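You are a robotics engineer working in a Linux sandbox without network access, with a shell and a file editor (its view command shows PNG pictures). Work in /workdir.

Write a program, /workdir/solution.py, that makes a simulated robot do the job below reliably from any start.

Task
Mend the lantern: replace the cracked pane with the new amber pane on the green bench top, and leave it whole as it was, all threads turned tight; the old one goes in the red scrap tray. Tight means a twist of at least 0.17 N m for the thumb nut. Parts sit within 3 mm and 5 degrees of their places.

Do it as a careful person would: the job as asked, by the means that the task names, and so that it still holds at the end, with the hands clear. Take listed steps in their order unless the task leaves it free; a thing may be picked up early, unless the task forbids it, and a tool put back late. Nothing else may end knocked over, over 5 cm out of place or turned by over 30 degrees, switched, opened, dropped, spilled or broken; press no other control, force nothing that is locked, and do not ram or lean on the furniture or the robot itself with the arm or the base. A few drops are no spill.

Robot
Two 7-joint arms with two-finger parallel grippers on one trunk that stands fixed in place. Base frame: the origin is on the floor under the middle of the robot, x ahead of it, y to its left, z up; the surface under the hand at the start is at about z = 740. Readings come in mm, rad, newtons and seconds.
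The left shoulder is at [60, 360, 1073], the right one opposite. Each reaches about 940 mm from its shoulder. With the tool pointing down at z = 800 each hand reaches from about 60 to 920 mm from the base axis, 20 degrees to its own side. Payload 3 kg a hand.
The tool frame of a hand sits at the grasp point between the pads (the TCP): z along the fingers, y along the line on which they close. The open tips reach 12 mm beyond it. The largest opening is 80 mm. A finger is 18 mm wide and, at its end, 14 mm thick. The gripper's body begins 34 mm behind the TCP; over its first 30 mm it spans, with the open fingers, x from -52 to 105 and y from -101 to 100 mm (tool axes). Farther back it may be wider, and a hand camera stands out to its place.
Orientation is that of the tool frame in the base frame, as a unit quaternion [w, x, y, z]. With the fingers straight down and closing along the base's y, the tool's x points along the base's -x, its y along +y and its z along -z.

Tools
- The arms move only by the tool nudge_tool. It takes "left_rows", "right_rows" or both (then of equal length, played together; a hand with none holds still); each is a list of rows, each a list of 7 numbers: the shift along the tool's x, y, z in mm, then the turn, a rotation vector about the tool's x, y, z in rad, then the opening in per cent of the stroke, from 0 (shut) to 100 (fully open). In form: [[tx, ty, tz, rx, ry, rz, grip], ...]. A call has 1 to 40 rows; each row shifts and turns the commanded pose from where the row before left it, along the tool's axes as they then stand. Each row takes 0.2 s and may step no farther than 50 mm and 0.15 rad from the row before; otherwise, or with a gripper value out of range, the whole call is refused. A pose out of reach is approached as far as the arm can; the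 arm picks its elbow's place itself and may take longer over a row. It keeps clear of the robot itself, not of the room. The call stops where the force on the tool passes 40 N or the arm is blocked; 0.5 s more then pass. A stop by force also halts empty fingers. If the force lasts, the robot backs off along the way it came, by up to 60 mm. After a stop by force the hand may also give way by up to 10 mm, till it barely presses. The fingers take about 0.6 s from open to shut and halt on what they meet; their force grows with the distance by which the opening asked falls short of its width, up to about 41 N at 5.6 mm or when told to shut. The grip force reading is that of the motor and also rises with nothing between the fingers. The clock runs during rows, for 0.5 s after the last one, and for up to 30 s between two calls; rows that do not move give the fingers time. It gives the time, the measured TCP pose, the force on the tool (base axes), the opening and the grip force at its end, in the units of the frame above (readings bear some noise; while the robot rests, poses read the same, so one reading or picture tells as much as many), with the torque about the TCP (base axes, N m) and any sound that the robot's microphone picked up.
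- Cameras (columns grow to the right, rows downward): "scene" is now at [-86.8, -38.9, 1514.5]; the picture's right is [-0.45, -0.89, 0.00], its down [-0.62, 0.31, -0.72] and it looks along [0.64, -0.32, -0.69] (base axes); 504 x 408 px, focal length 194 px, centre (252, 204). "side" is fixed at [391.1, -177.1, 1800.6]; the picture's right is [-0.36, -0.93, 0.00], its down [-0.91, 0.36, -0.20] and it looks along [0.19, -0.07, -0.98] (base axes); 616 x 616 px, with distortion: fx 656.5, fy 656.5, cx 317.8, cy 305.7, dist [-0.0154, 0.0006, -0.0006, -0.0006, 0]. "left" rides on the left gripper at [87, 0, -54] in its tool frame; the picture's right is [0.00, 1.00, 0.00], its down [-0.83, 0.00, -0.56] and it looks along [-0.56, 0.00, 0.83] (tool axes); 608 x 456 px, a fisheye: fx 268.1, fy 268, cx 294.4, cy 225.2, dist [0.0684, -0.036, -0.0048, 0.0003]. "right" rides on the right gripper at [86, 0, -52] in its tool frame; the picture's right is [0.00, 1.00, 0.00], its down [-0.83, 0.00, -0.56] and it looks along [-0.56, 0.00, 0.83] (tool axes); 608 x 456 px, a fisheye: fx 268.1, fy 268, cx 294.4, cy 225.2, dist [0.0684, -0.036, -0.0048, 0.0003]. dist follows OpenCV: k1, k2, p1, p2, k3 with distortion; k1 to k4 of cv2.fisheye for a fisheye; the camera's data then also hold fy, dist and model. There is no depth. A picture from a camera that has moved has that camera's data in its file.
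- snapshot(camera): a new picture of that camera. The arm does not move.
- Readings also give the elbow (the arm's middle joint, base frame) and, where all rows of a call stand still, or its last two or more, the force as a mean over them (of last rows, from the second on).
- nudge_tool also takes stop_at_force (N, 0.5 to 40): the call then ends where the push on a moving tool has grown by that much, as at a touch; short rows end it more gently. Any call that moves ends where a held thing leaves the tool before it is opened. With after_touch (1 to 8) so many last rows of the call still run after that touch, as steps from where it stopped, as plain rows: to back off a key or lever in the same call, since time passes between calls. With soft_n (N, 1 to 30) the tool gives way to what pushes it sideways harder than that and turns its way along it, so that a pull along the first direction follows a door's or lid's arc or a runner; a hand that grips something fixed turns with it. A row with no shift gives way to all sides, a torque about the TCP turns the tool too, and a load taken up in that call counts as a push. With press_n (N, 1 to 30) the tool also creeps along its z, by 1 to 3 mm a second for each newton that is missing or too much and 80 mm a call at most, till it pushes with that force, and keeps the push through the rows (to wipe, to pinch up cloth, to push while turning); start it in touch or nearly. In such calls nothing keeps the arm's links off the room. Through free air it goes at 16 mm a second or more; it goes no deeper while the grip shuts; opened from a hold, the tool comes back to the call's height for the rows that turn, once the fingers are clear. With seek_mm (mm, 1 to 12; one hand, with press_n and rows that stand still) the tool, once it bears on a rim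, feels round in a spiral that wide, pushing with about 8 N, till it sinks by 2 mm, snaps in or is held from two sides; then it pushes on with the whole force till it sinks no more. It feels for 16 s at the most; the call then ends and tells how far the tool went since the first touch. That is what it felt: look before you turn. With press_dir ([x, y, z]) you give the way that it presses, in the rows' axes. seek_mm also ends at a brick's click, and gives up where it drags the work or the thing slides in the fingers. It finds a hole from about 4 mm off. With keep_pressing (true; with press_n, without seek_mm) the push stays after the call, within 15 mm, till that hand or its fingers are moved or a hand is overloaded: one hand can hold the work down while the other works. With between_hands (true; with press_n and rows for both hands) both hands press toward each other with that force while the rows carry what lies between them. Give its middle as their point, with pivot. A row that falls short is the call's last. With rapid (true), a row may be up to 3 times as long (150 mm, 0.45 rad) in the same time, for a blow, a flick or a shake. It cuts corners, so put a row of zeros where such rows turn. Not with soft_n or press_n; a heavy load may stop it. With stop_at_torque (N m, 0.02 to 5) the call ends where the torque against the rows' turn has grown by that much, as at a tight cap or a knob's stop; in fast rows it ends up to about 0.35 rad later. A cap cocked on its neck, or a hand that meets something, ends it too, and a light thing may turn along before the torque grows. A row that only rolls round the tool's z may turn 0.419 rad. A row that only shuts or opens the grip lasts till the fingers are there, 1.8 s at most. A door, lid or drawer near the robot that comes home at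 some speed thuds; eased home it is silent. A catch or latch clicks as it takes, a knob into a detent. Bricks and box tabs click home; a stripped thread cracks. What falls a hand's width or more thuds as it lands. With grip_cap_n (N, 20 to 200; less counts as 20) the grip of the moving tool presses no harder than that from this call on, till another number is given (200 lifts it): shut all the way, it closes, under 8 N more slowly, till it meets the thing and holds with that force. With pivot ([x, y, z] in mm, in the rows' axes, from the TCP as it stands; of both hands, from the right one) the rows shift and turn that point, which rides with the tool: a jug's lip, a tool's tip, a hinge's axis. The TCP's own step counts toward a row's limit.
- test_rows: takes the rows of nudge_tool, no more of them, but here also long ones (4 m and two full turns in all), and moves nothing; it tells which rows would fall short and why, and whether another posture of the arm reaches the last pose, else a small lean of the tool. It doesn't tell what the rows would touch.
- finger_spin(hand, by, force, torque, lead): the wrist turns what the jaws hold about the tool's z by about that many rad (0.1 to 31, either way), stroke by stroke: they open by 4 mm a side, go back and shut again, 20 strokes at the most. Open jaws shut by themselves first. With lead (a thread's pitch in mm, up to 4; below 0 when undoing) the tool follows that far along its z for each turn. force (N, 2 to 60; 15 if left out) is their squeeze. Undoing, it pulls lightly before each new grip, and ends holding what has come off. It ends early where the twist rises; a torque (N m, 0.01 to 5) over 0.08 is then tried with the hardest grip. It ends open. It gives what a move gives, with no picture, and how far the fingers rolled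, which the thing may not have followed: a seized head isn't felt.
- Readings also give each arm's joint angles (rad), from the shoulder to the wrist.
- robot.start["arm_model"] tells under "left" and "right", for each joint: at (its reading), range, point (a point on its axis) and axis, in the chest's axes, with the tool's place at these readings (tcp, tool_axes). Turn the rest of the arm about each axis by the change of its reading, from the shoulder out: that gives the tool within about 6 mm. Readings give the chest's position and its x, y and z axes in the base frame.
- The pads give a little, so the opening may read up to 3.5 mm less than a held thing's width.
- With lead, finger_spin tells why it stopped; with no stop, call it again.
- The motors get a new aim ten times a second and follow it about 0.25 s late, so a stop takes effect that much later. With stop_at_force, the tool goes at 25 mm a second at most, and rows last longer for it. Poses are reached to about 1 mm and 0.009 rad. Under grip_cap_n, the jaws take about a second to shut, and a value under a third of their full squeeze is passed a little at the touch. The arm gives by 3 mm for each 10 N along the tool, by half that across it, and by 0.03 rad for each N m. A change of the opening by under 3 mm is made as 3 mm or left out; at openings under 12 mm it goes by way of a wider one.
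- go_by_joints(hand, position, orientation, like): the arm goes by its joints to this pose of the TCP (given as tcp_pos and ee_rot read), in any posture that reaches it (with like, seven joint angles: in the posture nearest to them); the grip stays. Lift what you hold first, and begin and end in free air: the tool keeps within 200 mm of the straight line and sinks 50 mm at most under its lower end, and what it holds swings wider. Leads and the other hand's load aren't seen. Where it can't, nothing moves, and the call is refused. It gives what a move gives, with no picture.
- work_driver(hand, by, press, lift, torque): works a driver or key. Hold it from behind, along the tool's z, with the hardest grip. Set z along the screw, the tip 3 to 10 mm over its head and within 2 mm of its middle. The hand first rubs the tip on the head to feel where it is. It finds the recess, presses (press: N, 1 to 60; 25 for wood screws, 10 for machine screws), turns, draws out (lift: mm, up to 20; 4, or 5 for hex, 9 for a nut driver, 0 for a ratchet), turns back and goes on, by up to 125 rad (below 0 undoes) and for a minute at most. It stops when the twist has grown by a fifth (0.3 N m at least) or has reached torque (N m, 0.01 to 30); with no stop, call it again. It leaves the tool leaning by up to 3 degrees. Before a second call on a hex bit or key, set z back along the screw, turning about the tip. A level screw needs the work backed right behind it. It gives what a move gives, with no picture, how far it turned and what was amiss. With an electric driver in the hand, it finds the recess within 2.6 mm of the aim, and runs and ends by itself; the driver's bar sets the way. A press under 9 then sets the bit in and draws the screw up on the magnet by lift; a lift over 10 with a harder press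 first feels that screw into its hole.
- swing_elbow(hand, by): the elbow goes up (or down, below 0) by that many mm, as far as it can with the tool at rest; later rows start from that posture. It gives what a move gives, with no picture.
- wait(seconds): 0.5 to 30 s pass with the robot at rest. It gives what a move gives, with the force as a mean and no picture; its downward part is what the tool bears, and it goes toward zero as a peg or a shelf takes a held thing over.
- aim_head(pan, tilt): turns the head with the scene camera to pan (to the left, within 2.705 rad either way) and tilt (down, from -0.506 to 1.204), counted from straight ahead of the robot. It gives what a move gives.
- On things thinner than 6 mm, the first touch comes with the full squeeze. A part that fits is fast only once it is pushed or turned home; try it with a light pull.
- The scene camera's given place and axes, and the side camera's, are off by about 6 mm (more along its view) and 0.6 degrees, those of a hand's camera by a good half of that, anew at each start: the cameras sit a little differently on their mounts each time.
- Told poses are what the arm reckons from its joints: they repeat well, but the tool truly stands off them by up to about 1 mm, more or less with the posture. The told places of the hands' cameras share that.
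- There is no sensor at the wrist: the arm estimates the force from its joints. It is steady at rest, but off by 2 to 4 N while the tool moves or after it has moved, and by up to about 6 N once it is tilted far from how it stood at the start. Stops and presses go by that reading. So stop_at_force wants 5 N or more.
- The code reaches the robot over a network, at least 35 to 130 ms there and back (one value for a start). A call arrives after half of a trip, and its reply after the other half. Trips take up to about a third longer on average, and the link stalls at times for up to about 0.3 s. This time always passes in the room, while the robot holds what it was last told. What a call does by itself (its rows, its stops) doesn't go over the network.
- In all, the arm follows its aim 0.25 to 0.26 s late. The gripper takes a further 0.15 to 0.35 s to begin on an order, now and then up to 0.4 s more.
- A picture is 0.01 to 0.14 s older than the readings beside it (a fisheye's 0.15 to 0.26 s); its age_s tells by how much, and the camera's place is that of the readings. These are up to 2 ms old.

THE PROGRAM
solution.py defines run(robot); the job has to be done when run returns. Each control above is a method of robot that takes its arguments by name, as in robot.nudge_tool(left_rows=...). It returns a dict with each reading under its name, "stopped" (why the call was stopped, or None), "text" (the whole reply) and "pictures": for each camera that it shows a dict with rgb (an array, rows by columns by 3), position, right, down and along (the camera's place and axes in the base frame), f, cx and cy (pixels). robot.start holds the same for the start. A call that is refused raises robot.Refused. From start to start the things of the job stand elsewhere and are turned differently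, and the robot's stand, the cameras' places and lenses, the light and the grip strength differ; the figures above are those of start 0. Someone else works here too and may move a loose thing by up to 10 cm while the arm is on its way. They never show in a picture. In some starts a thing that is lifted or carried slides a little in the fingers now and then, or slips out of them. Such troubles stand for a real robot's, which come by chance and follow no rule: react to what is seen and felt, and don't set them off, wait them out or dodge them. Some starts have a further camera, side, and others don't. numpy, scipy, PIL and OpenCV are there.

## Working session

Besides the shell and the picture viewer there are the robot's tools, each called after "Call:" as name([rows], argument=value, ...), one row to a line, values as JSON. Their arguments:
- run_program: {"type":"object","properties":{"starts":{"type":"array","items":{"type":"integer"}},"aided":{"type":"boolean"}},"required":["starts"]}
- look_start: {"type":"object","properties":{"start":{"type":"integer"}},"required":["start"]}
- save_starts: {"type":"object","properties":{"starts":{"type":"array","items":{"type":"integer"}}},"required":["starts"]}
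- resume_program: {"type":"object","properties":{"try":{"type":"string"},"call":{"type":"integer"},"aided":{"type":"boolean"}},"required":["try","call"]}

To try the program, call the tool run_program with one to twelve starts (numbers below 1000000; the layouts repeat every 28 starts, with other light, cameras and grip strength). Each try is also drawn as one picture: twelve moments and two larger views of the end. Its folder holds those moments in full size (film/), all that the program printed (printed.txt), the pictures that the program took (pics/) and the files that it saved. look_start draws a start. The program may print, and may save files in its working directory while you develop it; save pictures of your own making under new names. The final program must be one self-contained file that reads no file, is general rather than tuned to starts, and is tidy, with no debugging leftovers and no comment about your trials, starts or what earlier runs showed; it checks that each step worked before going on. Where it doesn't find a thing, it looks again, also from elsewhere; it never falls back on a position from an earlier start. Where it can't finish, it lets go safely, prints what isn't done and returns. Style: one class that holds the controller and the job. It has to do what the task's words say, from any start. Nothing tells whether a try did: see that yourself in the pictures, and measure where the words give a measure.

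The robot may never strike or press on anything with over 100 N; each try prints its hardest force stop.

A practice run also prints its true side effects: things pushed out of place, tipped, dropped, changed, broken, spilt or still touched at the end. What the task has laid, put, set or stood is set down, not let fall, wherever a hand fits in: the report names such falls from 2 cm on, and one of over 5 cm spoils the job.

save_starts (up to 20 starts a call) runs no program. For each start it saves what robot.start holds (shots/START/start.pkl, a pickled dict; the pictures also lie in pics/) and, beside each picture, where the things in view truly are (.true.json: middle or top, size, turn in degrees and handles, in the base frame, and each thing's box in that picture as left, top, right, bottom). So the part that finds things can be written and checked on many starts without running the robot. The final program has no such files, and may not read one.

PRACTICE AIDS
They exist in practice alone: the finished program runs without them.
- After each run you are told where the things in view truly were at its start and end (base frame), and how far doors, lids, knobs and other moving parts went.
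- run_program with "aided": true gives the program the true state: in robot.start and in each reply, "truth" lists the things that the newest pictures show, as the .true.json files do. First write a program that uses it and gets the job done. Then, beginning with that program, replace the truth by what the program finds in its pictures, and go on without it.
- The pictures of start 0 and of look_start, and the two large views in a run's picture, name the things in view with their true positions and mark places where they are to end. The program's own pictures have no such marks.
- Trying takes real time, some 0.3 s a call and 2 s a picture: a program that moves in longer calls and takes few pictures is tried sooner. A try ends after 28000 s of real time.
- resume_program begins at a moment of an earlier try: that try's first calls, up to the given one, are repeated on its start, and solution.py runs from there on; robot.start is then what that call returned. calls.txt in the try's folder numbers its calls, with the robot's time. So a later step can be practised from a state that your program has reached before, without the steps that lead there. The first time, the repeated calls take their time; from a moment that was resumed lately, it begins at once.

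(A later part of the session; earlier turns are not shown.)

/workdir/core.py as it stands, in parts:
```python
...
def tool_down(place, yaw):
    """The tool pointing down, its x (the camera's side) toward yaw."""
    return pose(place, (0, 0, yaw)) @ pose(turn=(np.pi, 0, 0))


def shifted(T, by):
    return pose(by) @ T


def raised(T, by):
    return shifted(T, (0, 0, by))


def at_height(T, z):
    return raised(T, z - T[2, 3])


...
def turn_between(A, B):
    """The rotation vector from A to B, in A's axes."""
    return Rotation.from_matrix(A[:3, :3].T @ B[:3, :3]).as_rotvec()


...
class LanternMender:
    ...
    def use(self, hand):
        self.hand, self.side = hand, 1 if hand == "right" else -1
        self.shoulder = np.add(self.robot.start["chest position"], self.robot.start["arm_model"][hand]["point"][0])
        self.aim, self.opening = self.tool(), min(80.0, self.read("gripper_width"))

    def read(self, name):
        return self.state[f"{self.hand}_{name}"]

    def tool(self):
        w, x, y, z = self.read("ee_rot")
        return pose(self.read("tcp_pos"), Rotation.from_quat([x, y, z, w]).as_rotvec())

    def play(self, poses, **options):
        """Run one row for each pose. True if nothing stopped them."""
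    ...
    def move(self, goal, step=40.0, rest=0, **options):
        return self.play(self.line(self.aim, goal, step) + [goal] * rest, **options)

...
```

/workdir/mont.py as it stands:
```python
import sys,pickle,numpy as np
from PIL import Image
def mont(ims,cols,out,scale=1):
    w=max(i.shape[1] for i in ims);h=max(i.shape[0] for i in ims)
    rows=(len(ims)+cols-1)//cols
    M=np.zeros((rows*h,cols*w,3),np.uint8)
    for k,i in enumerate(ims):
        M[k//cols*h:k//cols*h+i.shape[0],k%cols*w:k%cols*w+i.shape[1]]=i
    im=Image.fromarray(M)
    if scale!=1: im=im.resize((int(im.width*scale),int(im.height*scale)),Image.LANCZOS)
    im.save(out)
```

```bash
cd /workdir; cut -c1-200 runs/021_start9/log.txt | head -175
```

```text
== step 0 find the things call 0 t 0 real 0 cpu 0
  #1 snap
    search black [(0.67, '(668.0,53.8,740.0 yaw143.2 tilt0.0)')]
  #2 snap
    search black [(0.75, '(664.2,44.2,740.0 yaw149.0 tilt0.0)')]
  #3 [1] 1  p[624.3, -187.8, 1139.5] F[0.5, 0.0, -0.9] Mz0.12 w80.2 q7 0.302
  #4 [4] 11  p[299.6, -429.9, 1149.1] F[1.6, 0.0, 0.3] Mz-0.12 w80.2 q7 -0.096
  #5 [5] 1  p[584.1, 293.8, 1140.0] F[0.4, -1.8, 2.3] Mz0.05 w80.2 q7 0.124
  #6 [9] 14  p[492.3, -91.3, 1110.5] F[1.3, -1.9, 0.6] Mz0.05 w80.2 q7 0.384
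  #7 snap
  #8 [12] 15  p[676.8, 263.4, 1110.2] F[1.1, -0.9, 0.8] Mz0.05 w80.2 q7 -0.311
  #9 snap
  #10 [15] 10  p[637.5, 58.6, 1110.4] F[1.7, -2.4, 3.3] Mz-0.08 w80.2 q7 0.044
  #11 snap
  #12 [21] 25  p[664.5, 44.5, 1110.5] F[-0.2, -1.3, 1.7] Mz-0.02 w80.2 q7 -2.756
  #13 snap
    search black [(0.71, '(669.2,49.2,740.0 yaw144.9 tilt0.0)'), (0.3, '(671.7,26.7,740.0 yaw127.7 tilt0.0)'), (0.28, '(666.7,71.7,740.0 yaw127.7 tilt0.0)')]
    fit white lantern 2v share 0.84 n910 (668.5,47.7,740.0 yaw146.6 tilt0.0) moved[-0.69 -1.48  0.  ] err[-0.49 -0.28  0.  ] -0.4 tilt0
    search white [(0.7, '(676.2,388.2,740.0 yaw-46.1 tilt0.0)')]
    search white [(0.91, '(672.2,390.2,740.0 yaw-47.2 tilt0.0)')]
 > calibrate
  #14 [38] 7  p[668.7, 48.1, 1030.0] F[0.0, -2.0, 2.2] Mz-0.01 w80.2 q7 -2.731
  #15 snap
  #16 [40] 7  p[668.5, 48.4, 950.1] F[1.5, -3.3, 1.9] Mz-0.05 w80.2 q7 -2.698
  #17 snap
  #18 [44] 14  p[669.0, 48.0, 950.6] F[0.1, -3.2, 0.4] Mz-0.04 w80.2 q7 -1.395
  #19 snap
  #20 [48] 15  p[668.6, 48.6, 990.1] F[1.3, -1.1, 1.3] Mz-0.26 w80.2 q7 0.021
  #21 snap
  #22 [52] 14  p[668.7, 48.2, 950.3] F[1.3, -1.2, 1.3] Mz-0.02 w80.2 q7 1.346
  #23 snap
  #24 [56] 15  p[560.1, 120.0, 900.1] F[0.5, -0.8, 0.2] Mz-0.05 w80.2 q7 -0.11
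  #25 snap
    fit white lantern 6v share 0.76 n2536 (668.8,47.9,740.0 yaw146.7 tilt0.0) moved[0.3  0.15 0.  ] err[-0.19 -0.14  0.  ] -0.3 tilt0
    fit white lantern 1v share 0.92 n419 (668.8,47.9,740.0 yaw146.7 tilt0.0) moved[-0.05  0.02  0.  ] err[-0.24 -0.12  0.  ] -0.3 tilt0
    fit white lantern 1v share 0.75 n431 (668.9,47.8,740.0 yaw146.7 tilt0.0) moved[ 0.11 -0.07  0.  ] err[-0.08 -0.21  0.  ] -0.3 tilt0
    fit white lantern 1v share 0.71 n429 (668.7,47.9,740.0 yaw146.7 tilt0.0) moved[-0.1 -0.   0. ] err[-0.29 -0.14  0.  ] -0.3 tilt0
    fit white lantern 1v share 0.74 n447 (668.7,47.9,740.0 yaw146.7 tilt0.0) moved[-0.09  0.05  0.  ] err[-0.28 -0.09  0.  ] -0.3 tilt0
    fit white lantern 1v share 0.84 n506 (668.8,47.9,740.0 yaw146.7 tilt0.0) moved[-0.    0.06  0.  ] err[-0.19 -0.07  0.  ] -0.3 tilt0
    fit white lantern 1v share 0.72 n362 (669.0,47.8,740.0 yaw146.7 tilt0.0) moved[ 0.17 -0.11  0.  ] err[-0.02 -0.24  0.  ] -0.3 tilt0
    search red [(0.65, '(773.8,-167.1,740.0 yaw-44.2 tilt0.0)'), (0.44, '(641.3,47.9,740.0 yaw-32.7 tilt0.0)'), (0.44, '(656.3,72.9,740.0 yaw-32.7 tilt0.0)')]
    fit tray 4v share 0.78 n1200 (776.7,-169.9,740.0 yaw-45.1 tilt0.0) moved[ 2.84 -2.81  0.  ] err[-1.35  0.05  0.5 ] -0.1 tilt0
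    fit tray 4v share 0.23 n243 (646.6,59.4,740.0 yaw-33.6 tilt0.0) moved[ 5.3 11.5  0. ] err[-131.38  229.37    0.5 ] 11.4 tilt0
    fit tray 4v share 0.22 n231 (648.5,61.5,740.0 yaw-33.2 tilt0.0) moved[ -7.82 -11.32   0.  ] err[-129.51  231.55    0.5 ] 11.8 tilt0
    search amber [(0.51, '(861.3,-59.6,748.0 yaw-44.2 tilt0.0)'), (0.38, '(841.3,-37.1,748.0 yaw-49.9 tilt0.0)'), (0.33, '(883.8,-82.1,748.0 yaw-44.2 tilt0.0)')]
    fit pane 4v share 0.90 n717 (864.1,-60.1,748.0 yaw-45.3 tilt0.0) moved[ 2.77 -0.47  0.  ] err[-1.92 -0.11  0.5 ] -0.3 tilt0
    fit pane 4v share 0.51 n413 (841.6,-37.9,748.0 yaw-45.4 tilt0.0) moved[ 0.32 -0.73  0.  ] err[-24.37  22.14   0.5 ] -0.4 tilt0
    fit pane 4v share 0.49 n362 (886.4,-82.8,748.0 yaw-44.9 tilt0.0) moved[ 2.55 -0.62  0.  ] err[ 20.36 -22.76   0.5 ] 0.1 tilt0
    crack (625.4,76.4,752.0 yaw-123.3 tilt0.0) 0.0
== step 1 take off the first nut call 25 t 56 real 71 cpu 38
 > take a thumb nut
  #26 [82] 15  p[740.6, 63.3, 911.5] F[-0.3, -0.9, 1.1] Mz-0.03 w36.5 q7 0.086
  #27 snap
    fit white lantern 1v share 0.86 n177 (668.8,48.0,740.0 yaw146.7 tilt0.0) moved[0.02 0.13 0.  ] err[-0.17 -0.    0.  ] -0.3 tilt0
  #28 [83] 2  p[741.1, 63.1, 901.9] F[0.2, -1.3, -0.7] Mz0.06 w36.5 q7 0.086
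  #29 [85] 6 {'stop_at_force': 6} p[741.4, 63.2, 876.3] F[1.8, -1.4, 1.7] Mz0.04 w36.5 q7 0.086
  #30 [86] 2  p[741.1, 62.4, 876.4] F[1.3, -0.7, 1.6] Mz-0.07 w36.5 q7 0.087
  #31 [87] 2  p[740.5, 63.0, 875.8] F[0.7, 0.0, 1.4] Mz-0.05 w36.5 q7 0.087
  #32 [88] 2  p[740.4, 62.9, 875.6] F[1.0, -0.9, 0.7] Mz-0.04 w36.5 q7 0.086
  #33 [90] 2  p[741.3, 62.6, 875.6] F[1.0, -0.6, 0.4] Mz-0.05 w23.6 q7 0.086
 > unscrew
 > stroke_range 
 < stroke_range [np.float64(-0.3700687580597415), np.float64(4.2799312419402415)]
  #34 [92] 2  p[740.3, 62.8, 875.7] F[2.6, -1.0, 0.3] Mz-0.11 w35.7 q7 0.087
  #35 [94] 8  p[740.7, 63.3, 875.7] F[1.7, -1.7, 0.8] Mz0.02 w35.7 q7 -2.862
  #36 [95] 2  p[741.5, 62.8, 875.7] F[1.1, -1.7, 2.5] Mz-0.06 w35.7 q7 -2.854
  #37 [96] 2  p[740.6, 62.3, 876.9] F[1.7, -1.2, 2.4] Mz-0.07 w35.7 q7 -2.857
  #38 [97] 2  p[740.2, 63.3, 875.4] F[1.3, -2.1, 3.0] Mz0.0 w35.7 q7 -2.862
  #39 [98] 2  p[740.3, 63.3, 875.5] F[1.9, -2.0, 3.1] Mz0.04 w23.9 q7 -2.862
  #40 [101] 12  p[740.7, 63.7, 876.1] F[2.3, -2.1, -1.6] Mz-0.05 w23.6 q7 1.457
  #41 [103] 2  p[741.0, 62.7, 877.1] F[0.6, -1.3, 0.4] Mz0.03 w36.5 q7 1.457
  #42 [106] 12  p[740.7, 63.6, 876.1] F[1.1, -0.8, 0.9] Mz-0.17 w36.5 q7 -2.864
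  #43 [107] 2  p[740.7, 62.1, 877.2] F[0.5, -0.6, 1.2] Mz-0.23 w36.5 q7 -2.859
  #44 [108] 2  p[741.3, 63.7, 876.5] F[0.1, -1.7, 0.4] Mz-0.12 w36.5 q7 -2.866
  #45 [109] 2  p[740.6, 62.3, 877.0] F[-0.7, -0.7, 0.7] Mz-0.14 w36.5 q7 -2.859
  #46 [110] 2  p[740.7, 62.5, 876.8] F[0.4, 0.2, 0.6] Mz-0.13 w23.2 q7 -2.859
  #47 [114] 12  p[740.9, 62.8, 877.4] F[1.4, 1.9, -2.2] Mz-0.05 w23.2 q7 1.447
  #48 [115] 2  p[741.1, 62.4, 878.7] F[0.7, 0.5, 0.3] Mz-0.03 w36.5 q7 1.445
  #49 [118] 12  p[740.7, 62.7, 878.6] F[1.8, -2.2, 0.3] Mz0.02 w36.5 q7 -2.868
  #50 [119] 2  p[740.6, 62.6, 877.1] F[0.6, -0.8, 1.2] Mz0.03 w36.5 q7 -2.847
  #51 [120] 2  p[741.1, 62.7, 877.8] F[0.0, -1.0, 2.2] Mz-0.05 w36.5 q7 -2.852
  #52 [121] 2  p[741.0, 62.7, 877.7] F[0.5, -1.0, 2.2] Mz-0.05 w36.5 q7 -2.861
  #53 [123] 2  p[740.6, 62.9, 877.2] F[0.0, -3.7, 2.3] Mz-0.02 w23.6 q7 -2.857
  #54 [126] 12  p[741.1, 63.8, 878.0] F[4.8, 0.7, -1.4] Mz-0.05 w23.6 q7 1.452
  #55 [128] 2  p[741.0, 63.5, 879.1] F[2.2, -0.5, 0.6] Mz-0.04 w36.5 q7 1.45
  #56 [131] 12  p[740.1, 62.4, 877.8] F[1.0, -0.7, 1.3] Mz-0.14 w36.5 q7 -2.868
  #57 [132] 2  p[741.3, 64.1, 878.9] F[0.1, -0.6, 2.1] Mz-0.02 w36.5 q7 -2.857
  #58 [133] 2  p[741.3, 62.5, 878.0] F[0.5, -0.3, 2.0] Mz-0.04 w36.5 q7 -2.864
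  #59 [134] 2  p[740.6, 62.9, 878.1] F[1.1, -1.6, 0.6] Mz-0.11 w36.5 q7 -2.861
  #60 [135] 2  p[740.8, 63.1, 878.1] F[1.7, -2.2, 1.0] Mz-0.12 w23.6 q7 -2.861
  #61 [138] 12  p[741.1, 63.2, 879.0] F[1.5, -0.5, -0.3] Mz0.14 w23.6 q7 1.447
  #62 [140] 2  p[740.3, 62.9, 879.7] F[1.0, -1.8, 1.5] Mz0.14 w35.7 q7 1.445
  #63 [143] 12  p[741.2, 63.0, 879.4] F[0.8, -1.8, 1.7] Mz-0.06 w35.7 q7 -2.862
  #64 [144] 2  p[739.8, 62.7, 879.5] F[2.2, -1.7, 2.1] Mz-0.02 w35.7 q7 -2.852
  #65 [145] 2  p[741.2, 62.7, 878.6] F[1.3, -1.4, 1.6] Mz-0.02 w35.7 q7 -2.854
  #66 [146] 2  p[741.1, 62.8, 878.6] F[2.2, -0.3, 2.6] Mz0.06 w35.7 q7 -2.854
  #67 [147] 2  p[741.1, 62.8, 878.9] F[2.3, -0.9, 3.0] Mz-0.01 w23.9 q7 -2.862
  #68 [150] 12  p[741.3, 63.4, 879.6] F[2.3, -1.2, 0.1] Mz-0.12 w23.9 q7 1.447
  #69 [152] 2  p[741.0, 62.5, 880.7] F[1.6, -1.3, 2.0] Mz-0.24 w35.7 q7 1.447
  #70 [155] 12  p[740.4, 62.8, 880.7] F[1.3, -0.8, 0.9] Mz-0.05 w35.7 q7 -2.866
  #71 [156] 2  p[741.7, 63.2, 879.0] F[1.1, -0.9, 1.4] Mz-0.01 w35.7 q7 -2.855
  #72 [157] 2  p[741.0, 62.8, 879.9] F[1.9, -1.3, 0.3] Mz-0.04 w35.7 q7 -2.859
  #73 [158] 2  p[741.1, 63.0, 879.8] F[2.1, -1.0, 0.6] Mz-0.05 w23.9 q7 -2.859
  #74 [162] 12  p[740.5, 62.8, 880.4] F[2.0, 0.1, 0.1] Mz0.0 w23.9 q7 1.454
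  #75 [163] 2  p[740.6, 62.3, 881.6] F[1.3, -1.0, 1.9] Mz-0.01 w35.7 q7 1.452
  #76 [166] 12  p[739.8, 62.4, 881.3] F[0.8, -0.9, 1.8] Mz-0.07 w35.7 q7 -2.864
  #77 [167] 2  p[741.4, 63.2, 880.4] F[1.0, -1.4, 1.7] Mz-0.01 w35.7 q7 -2.841
  #78 [168] 2  p[741.4, 63.2, 880.3] F[0.5, -0.8, 1.3] Mz-0.09 w35.7 q7 -2.854
  #79 [169] 2  p[740.3, 62.1, 879.9] F[0.8, -0.9, 2.0] Mz-0.04 w35.7 q7 -2.854
  #80 [170] 2  p[740.5, 62.3, 880.1] F[1.2, -0.7, 2.5] Mz-0.04 w23.9 q7 -2.854
  #81 [173] 12  p[740.8, 63.0, 880.7] F[1.5, 1.9, -1.9] Mz0.03 w23.9 q7 1.447
  #82 [175] 2  p[740.3, 62.7, 881.9] F[1.5, -0.4, 2.0] Mz0.08 w36.1 q7 1.445
  #83 [178] 12  p[740.1, 62.4, 881.0] F[0.4, -0.4, 1.6] Mz0.0 w36.1 q7 -2.871
  #84 [179] 2  p[740.9, 63.3, 882.2] F[0.8, -0.2, 0.3] Mz-0.07 w36.1 q7 -2.848
  #85 [180] 2  p[741.4, 63.0, 881.0] F[0.8, -0.3, 1.1] Mz0.02 w36.1 q7 -2.864
  #86 [181] 2  p[740.3, 61.9, 880.7] F[0.4, 0.0, 0.1] Mz0.02 w36.1 q7 -2.857
  #87 [183] 2  p[740.6, 62.3, 881.0] F[0.1, 0.4, 0.7] Mz-0.01 w23.9 q7 -2.859
  #88 [186] 12  p[740.9, 63.5, 881.8] F[5.2, -0.5, -1.0] Mz-0.15 w23.9 q7 1.461
  #89 [187] 2  p[740.4, 62.7, 882.3] F[1.0, -1.9, 1.1] Mz-0.23 w36.1 q7 1.457
  #90 [190] 12  p[740.8, 62.4, 882.3] F[0.4, -0.1, 0.9] Mz-0.07 w36.1 q7 -2.857
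  #91 [191] 2  p[740.6, 62.6, 882.2] F[0.4, -0.1, 0.8] Mz-0.09 w36.1 q7 -2.848
  #92 [192] 2  p[740.7, 63.7, 881.4] F[0.7, -0.5, 0.9] Mz-0.16 w36.1 q7 -2.857
  #93 [194] 2  p[740.6, 62.6, 882.2] F[1.0, -0.2, -0.3] Mz-0.21 w36.1 q7 -2.848
  #94 [195] 2  p[740.7, 62.6, 882.2] F[1.1, -0.3, 0.0] Mz-0.21 w23.9 q7 -2.847
  #95 [198] 11  p[741.1, 62.4, 882.3] F[1.2, 0.1, 1.1] Mz-0.07 w23.9 q7 1.107
 > comes_off 
  #96 [200] 7  p[740.9, 62.7, 887.4] F[0.5, -0.3, -0.1] Mz-0.06 w23.9 q7 1.105
  #97 snap
    fit white lantern 1v share 0.93 n98 (668.3,47.1,740.3 yaw147.0 tilt0.1) moved[-0.55 -0.91  0.31] err[-0.59  0.07  0.31] -0.0 tilt0
 < comes_off True
 > lift
  #98 [201] 3  p[741.0, 62.4, 906.6] F[1.5, -0.4, -1.0] Mz-0.21 w23.9 q7 1.107
 > park
  #99 [208] 24  p[589.5, -52.4, 780.5] F[0.0, -1.7, 0.3] Mz-0.08 w23.9 q7 1.452
  #100 snap
 > check_hold 
    fit nut 1v share 0.54 n31 (589.7,-52.1,764.2 yaw-144.9 tilt1.4) moved[ 0.24  0.27 -0.33] err[0.57 0.69 0.17] 28.1 tilt0
    hold [-0.36 -0.   16.33] [-0.003, -0.023, 0.25]
  #101 [209] 2  p[589.7, -52.7, 764.0] F[0.4, -2.5, 1.0] Mz0.1 w23.9 q7 1.431
  #102 [211] 5 {'stop_at_force': 6} p[590.1, -52.3, 756.4] F[0.6, -1.1, 1.5] Mz0.18 w23.9 q7 1.429 stopped in row 5 (left hand): the force on the tool changed by as much as was asked; the commanded po
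 > let_go
  #103 [212] 2  p[589.1, -52.2, 756.6] F[1.4, -1.3, 1.6] Mz0.2 w36.1 q7 1.431
  #104 [214] 6  p[589.7, -52.1, 791.7] F[1.3, -2.3, 0.7] Mz-0.15 w36.1 q7 1.435
  #105 snap
    fit nut 1v share 0.55 n42 (588.3,-53.1,740.1 yaw-150.2 tilt0.3) moved[-1.86 -0.83 -0.01] err[-0.75 -0.13  0.05] 22.8 tilt0
== end call 105 t 214 real 187 cpu 40
```

```bash
cd /workdir; grep -v '^  #' runs/021_start0/log.txt | cut -c1-200 | grep -v '1v share' ; cat > t13.py <<'EOF'
from dv import *
import json
from PIL import Image
def load(run,n,h,mount=np.eye(4)):
    import glob
    f=glob.glob(f'{run}/pics/{n:03d}_{h}.json')[0];j=json.load(open(f));j['rgb']=np.array(Image.open(f[:-4]+'png').convert('RGB'))
    return j
if __name__=='__main__':
    mont([load('runs/021_start9',n,'left')['rgb'] for n in (27,97,100,105)],2,'my/m.png')
EOF
ls runs/021_start9/pics | head -40 | tr '\n' ' '; python t13.py
```

```text
== step 0 find the things call 0 t 0 real 0 cpu 0
    search black [(0.42, '(617.7,-306.6,740.0 yaw131.8 tilt0.0)')]
    search black [(0.45, '(613.9,-309.7,740.0 yaw131.8 tilt0.0)')]
    search black [(0.65, '(621.4,-304.7,740.0 yaw127.7 tilt0.0)'), (0.29, '(621.4,-327.2,740.0 yaw150.6 tilt0.0)'), (0.28, '(621.4,-279.7,740.0 yaw150.6 tilt0.0)')]
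    fit white lantern 2v share 0.89 n1021 (621.7,-303.0,740.0 yaw130.6 tilt0.0) moved[0.34 1.72 0.  ] err[0.74 0.02 0.  ] 0.6 tilt0
    search white [(0.7, '(817.9,-149.7,740.0 yaw-93.9 tilt0.0)')]
    search white [(0.77, '(815.9,-151.7,740.0 yaw-93.3 tilt0.0)')]
 > calibrate
    fit white lantern 7v share 0.82 n2851 (622.0,-303.0,740.0 yaw130.5 tilt0.0) moved[ 0.23 -0.01  0.  ] err[0.97 0.   0.  ] 0.5 tilt0
    search red [(0.73, '(482.0,-518.0,740.0 yaw-90.0 tilt0.0)'), (0.46, '(602.0,-290.5,740.0 yaw-49.9 tilt0.0)'), (0.45, '(482.0,-495.5,740.0 yaw-90.0 tilt0.0)')]
    fit tray 4v share 0.68 n1156 (480.6,-519.5,740.0 yaw-89.9 tilt0.0) moved[-1.4  -1.55  0.  ] err[0.57 0.45 0.5 ] 0.1 tilt0
    fit tray 4v share 0.19 n198 (606.5,-287.7,740.0 yaw-49.5 tilt0.0) moved[4.53 2.82 0.  ] err[126.5  232.32   0.5 ] 40.5 tilt0
    fit tray 4v share 0.67 n1146 (480.6,-519.5,740.0 yaw-89.9 tilt0.0) moved[ -1.41 -24.03   0.  ] err[0.56 0.47 0.5 ] 0.1 tilt0
    search amber [(0.44, '(619.5,-503.0,748.0 yaw87.6 tilt0.0)'), (0.31, '(619.5,-480.5,748.0 yaw87.6 tilt0.0)'), (0.28, '(769.5,-310.5,748.0 yaw87.6 tilt0.0)')]
    fit pane 4v share 0.88 n941 (620.3,-504.3,748.0 yaw90.1 tilt0.0) moved[ 0.86 -1.28  0.  ] err[0.33 0.72 0.5 ] 0.1 tilt0
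    fit pane 4v share 0.88 n941 (620.3,-504.3,748.0 yaw90.1 tilt0.0) moved[  0.86 -23.77   0.  ] err[0.32 0.73 0.5 ] 0.1 tilt0
    fit pane 4v share 0.17 n8 (768.6,-299.8,748.0 yaw82.1 tilt0.0) moved[-0.87 10.75  0.  ] err[180.6  -35.75  -3.5 ] 42.1 tilt0
    crack (588.2,-263.4,752.0 yaw-139.5 tilt0.0) 0.022
    crack (582.4,-336.8,752.0 yaw-49.5 tilt0.0) 0.255
== step 1 take off the first nut call 27 t 55 real 70 cpu 39
 > take a thumb nut
 > unscrew
 > stroke_range 
 < stroke_range [np.float64(2.6213516665062198), np.float64(3.721351666506216)]
 > comes_off 
 < comes_off True
 > lift
 > park
 > check_hold 
    hold [ 2.25 -0.14 13.65] [0.001, 0.001, 1.0]
 > let_go
== end call 306 t 401 real 319 cpu 41
000_left.json 000_left.png 000_right.json 000_right.png 000_scene.json 000_scene.png 000_side.json 000_side.png 001_left.json 001_left.png 002_right.json 002_right.png 008_left.json 008_left.png 011_left.json 011_left.png 013_left.json 013_left.png 016_left.json 016_left.png 019_left.json 019_left.png 021_left.json 021_left.png 024_left.json 024_left.png 026_left.json 026_left.png 029_left.json 029_left.png 031_left.json 031_left.png 034_left.json 034_left.png 119_left.json 119_left.png 122_left.json 122_left.png 128_left.json 128_left.png Traceback (most recent call last):
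  File "/workdir/t13.py", line 9, in <module>
    mont([load('runs/021_start9',n,'left')['rgb'] for n in (27,97,100,105)],2,'my/m.png')
          ~~~~^^^^^^^^^^^^^^^^^^^^^^^^^^^^
  File "/workdir/t13.py", line 6, in load
    f=glob.glob(f'{run}/pics/{n:03d}_{h}.json')[0];j=json.load(open(f));j['rgb']=np.array(Image.open(f[:-4]+'png').convert('RGB'))
      ~~~~~~~~~~~~~~~~~~~~~~~~~~~~~~~~~~~~~~~~~^^^
IndexError: list index out of range
```

View /workdir/my/m.png

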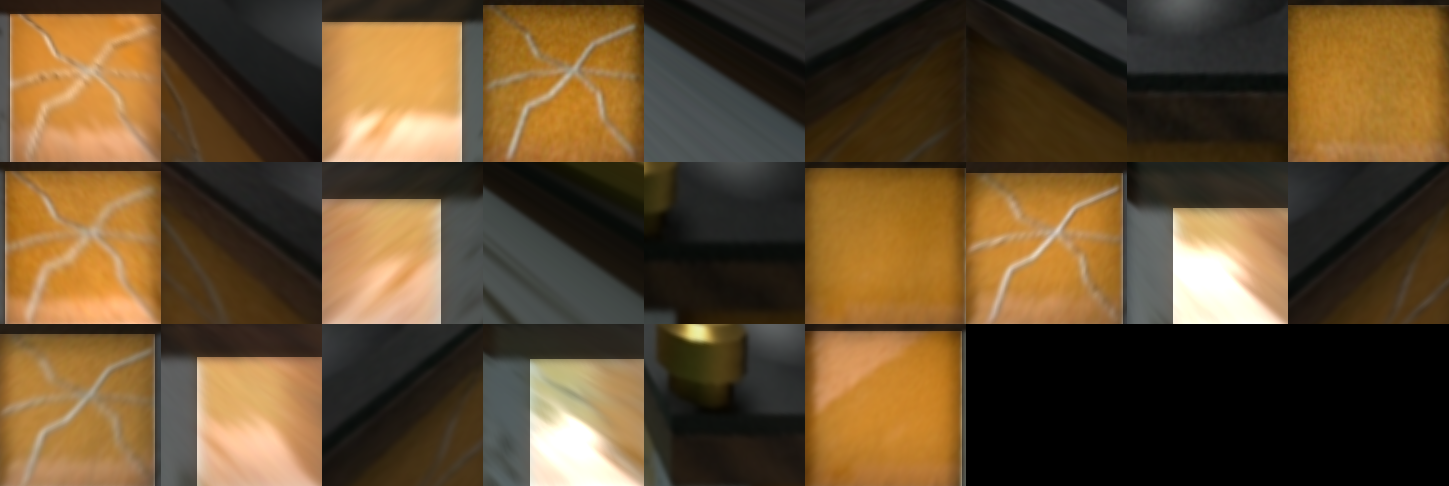

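```bash
cd /workdir; head -45 runs/021_start9/calls.txt | tr '\n' ';'; sed -i 's/(27,97,100,105)/(34,119,122,128)/' t13.py; python t13.py
```

```text
1 0.1 s snapshot;2 0.4 s snapshot;3 1.4 s nudge_tool;4 4.2 s nudge_tool;5 5.1 s nudge_tool;6 8.6 s nudge_tool;7 8.8 s snapshot;8 12.4 s nudge_tool;9 12.6 s snapshot;10 15.3 s nudge_tool;11 15.4 s snapshot;12 21.1 s nudge_tool;13 21.2 s snapshot;14 38.3 s nudge_tool;15 38.4 s snapshot;16 40.5 s nudge_tool;17 40.7 s snapshot;18 44.2 s nudge_tool;19 44.4 s snapshot;20 48.1 s nudge_tool;21 48.3 s snapshot;22 51.8 s nudge_tool;23 51.9 s snapshot;24 55.7 s nudge_tool;25 55.9 s snapshot;26 81.9 s nudge_tool;27 82.1 s snapshot;28 83.4 s nudge_tool;29 85.3 s nudge_tool;30 86.3 s nudge_tool;31 87.4 s nudge_tool;32 88.5 s nudge_tool;33 90.0 s nudge_tool;34 91.5 s nudge_tool;35 93.7 s nudge_tool;36 94.8 s nudge_tool;37 95.8 s nudge_tool;38 96.9 s nudge_tool;39 98.3 s nudge_tool;40 101.4 s nudge_tool;41 102.8 s nudge_tool;42 105.9 s nudge_tool;43 107.0 s nudge_tool;44 108.0 s nudge_tool;45 109.0 s nudge_tool;
```

View /workdir/my/m.png

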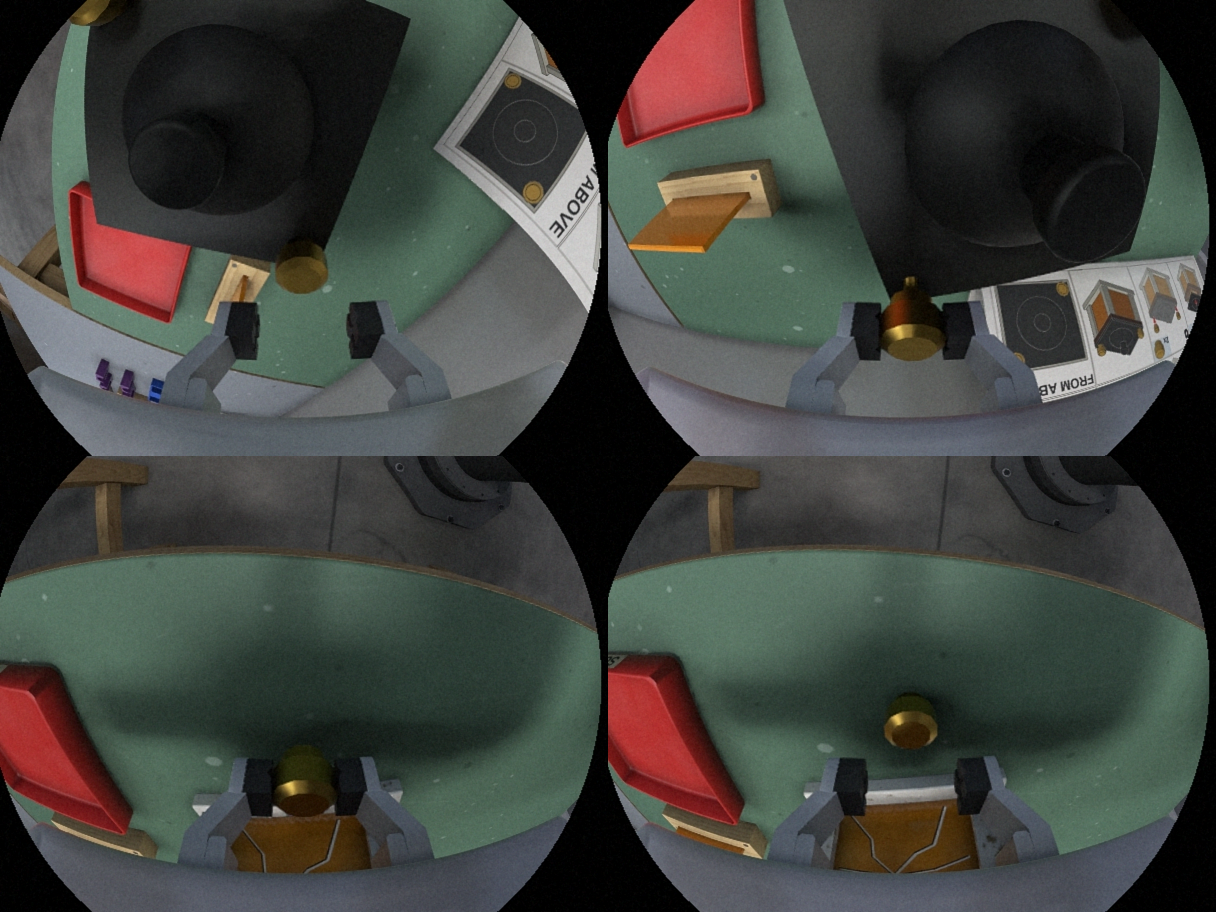

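```bash
cd /workdir; cat > solution.py <<'EOF'
import sys; sys.path.insert(0,'/workdir')
from core import *
np.set_printoptions(suppress=True,precision=2,linewidth=200)
def run(robot):
    m=LanternMender(robot);m.use('right')
    T=tool_down((480,-150,900),np.pi);m.move(T,rest=3)
    def err():
        return np.r_[m.tool()[:3,3]-m.aim[:3,3],turn_between(m.aim,m.tool())*100]
    def series(tag,f,n=14):
        E=[]
        for k in range(n): f(k);E.append(err())
        E=np.array(E);print(tag,'mean',E.mean(0),'sd',E.std(0),'step',(np.diff(E,axis=0).std(0)/1.414))
    series('0.02mm',lambda k:m.play([raised(T,0.02*(k%2))]))
    series('0.3mm ',lambda k:m.play([raised(T,0.3*(k%2))]))
    series('2mm   ',lambda k:m.play([raised(T,2*(k%2))]))
    series('2mm+4 ',lambda k:m.play([raised(T,2*(k%2))]*5))
    series('20mm  ',lambda k:m.move(raised(T,20*(k%2)),step=5))
    series('20sf  ',lambda k:m.move(raised(T,20*(k%2)),step=5,stop_at_force=12))
    series('still ',lambda k:m.play([m.aim]*2),5)
    series('80xy  ',lambda k:m.move(shifted(T,(0,80*(k%2),0)),rest=3))
    m.move(T);m.opening=0;m.play([T])
    for k in range(4):
        m.move(at_height(T,775),rest=2);a=err();m.play([m.aim],press_n=8);b=err();m.play([m.aim]*3,press_n=8);c=err();m.play([m.aim]*2);d=err()
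        print('press',a[:3],b[:3],c[:3],d[:3],m.read('contact_force'))
        m.aim=at_height(m.aim,m.tool()[2,3])
    m.move(T)
    series('after ',lambda k:m.play([raised(T,2*(k%2))]))
EOF
```

```text
(no output)
```

Call:
run_program(starts=[0], aided=true)

```text
start 0: the program ran to its end; ended at 162 s after 137 calls; force stops 0; side effects: none; picture: runs/022_start0/film.png
truly, at the start (base frame, mm): white lantern middle [621.0, -303.0, 807.0], turned -50.0 degrees; amber pane middle [588.0, -264.0, 795.0], turned 40.0 degrees; amber pane middle [620.0, -505.0, 791.0], turned -90.0 degrees; lantern frame middle [621.0, -303.0, 847.0], turned -50.0 degrees; lantern roof middle [621.0, -303.0, 878.0], turned -50.0 degrees; thumb nut middle [548.0, -297.0, 871.0], turned -50.0 degrees; thumb nut middle [695.0, -309.0, 871.0], turned -50.0 degrees; cracked pane middle [582.0, -337.0, 795.0], turned -50.0 degrees; red scrap tray top [480.0, -520.0, 744.0], turned -90.0 degrees; red scrap tray middle [480.0, -520.0, 752.0], turned -90.0 degrees
truly, at the end (base frame, mm): white lantern middle [621.0, -303.0, 807.0], turned -50.0 degrees; amber pane middle [588.0, -264.0, 795.0], turned 40.0 degrees; amber pane middle [620.0, -505.0, 791.0], turned -90.0 degrees; lantern frame middle [621.0, -303.0, 847.0], turned -50.0 degrees; lantern roof middle [621.0, -303.0, 878.0], turned -50.0 degrees; thumb nut middle [548.0, -297.0, 871.0], turned -50.0 degrees; thumb nut middle [695.0, -309.0, 871.0], turned -50.0 degrees; cracked pane middle [582.0, -337.0, 795.0], turned -50.0 degrees; red scrap tray top [480.0, -520.0, 744.0], turned -90.0 degrees; leaflet middle [815.0, -152.0, 885.0], turned -93.0 degrees; red scrap tray middle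 [480.0, -520.0, 752.0], turned -90.0 degrees
0.02mm mean [-0.16 -0.4   0.09  0.    0.   -0.2 ] sd [0.05 0.   0.01 0.   0.   0.  ] step [0.05 0.   0.01 0.   0.   0.  ]
0.3mm  mean [-0.19 -0.49  0.69  0.    0.   -0.2 ] sd [0.03 0.03 0.22 0.   0.   0.  ] step [0.03 0.02 0.22 0.   0.   0.  ]
2mm    mean [-0.14 -0.36  0.27  0.    0.   -0.11] sd [0.12 0.12 0.22 0.   0.   0.1 ] step [0.14 0.15 0.12 0.   0.   0.1 ]
2mm+4  mean [-0.11 -0.36  0.39  0.    0.   -0.2 ] sd [0.26 0.18 0.23 0.   0.   0.  ] step [0.17 0.1  0.21 0.   0.   0.  ]
20mm   mean [ 0.05 -0.41  0.28  0.    0.   -0.16] sd [0.21 0.21 0.28 0.   0.   0.08] step [0.25 0.21 0.35 0.   0.   0.1 ]
20sf   mean [ 0.08 -0.43  0.29  0.   -0.01 -0.13] sd [0.25 0.22 0.26 0.   0.05 0.1 ] step [0.25 0.27 0.31 0.   0.06 0.1 ]
still  mean [ 0.1  -0.4   0.3   0.    0.   -0.16] sd [0.   0.   0.   0.   0.   0.08] step [0.  0.  0.  0.  0.  0.1]
80xy   mean [ 0.14 -0.24  0.29  0.    0.   -0.16] sd [0.24 0.23 0.27 0.   0.   0.08] step [0.23 0.23 0.32 0.   0.   0.08]
press [ 0.3 -0.2  0.3] [ 0.2 -0.4 -0.8] [ 0.1 -0.6 -4.3] [ 0.1 -0.6 -4.2] [-2.4, 0.9, 0.1]
press [ 0.1 -0.4 -0.7] [ 0.1 -0.6 -3.4] [ 0.1 -0.5 -9.1] [ 0.1 -0.6 -9. ] [-1.1, -1.0, 2.1]
press [-0.1 -0.5 -0.6] [ 0.  -0.6 -2.8] [ 0.  -0.7 -7.7] [-0.1 -0.8 -7.7] [-1.6, 0.7, 0.7]
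press [ 0.  -0.6 -0.5] [-0.3 -0.6 -2.5] [-0.7 -0.6 -8.4] [-0.7 -0.7 -8.4] [-0.4, 0.3, 2.0]
after  mean [-0.82 -0.69  0.65 -0.19 -0.   -0.2 ] sd [0.08 0.12 0.11 0.05 0.   0.  ] step [0.07 0.12 0.14 0.06 0.   0.  ]
```

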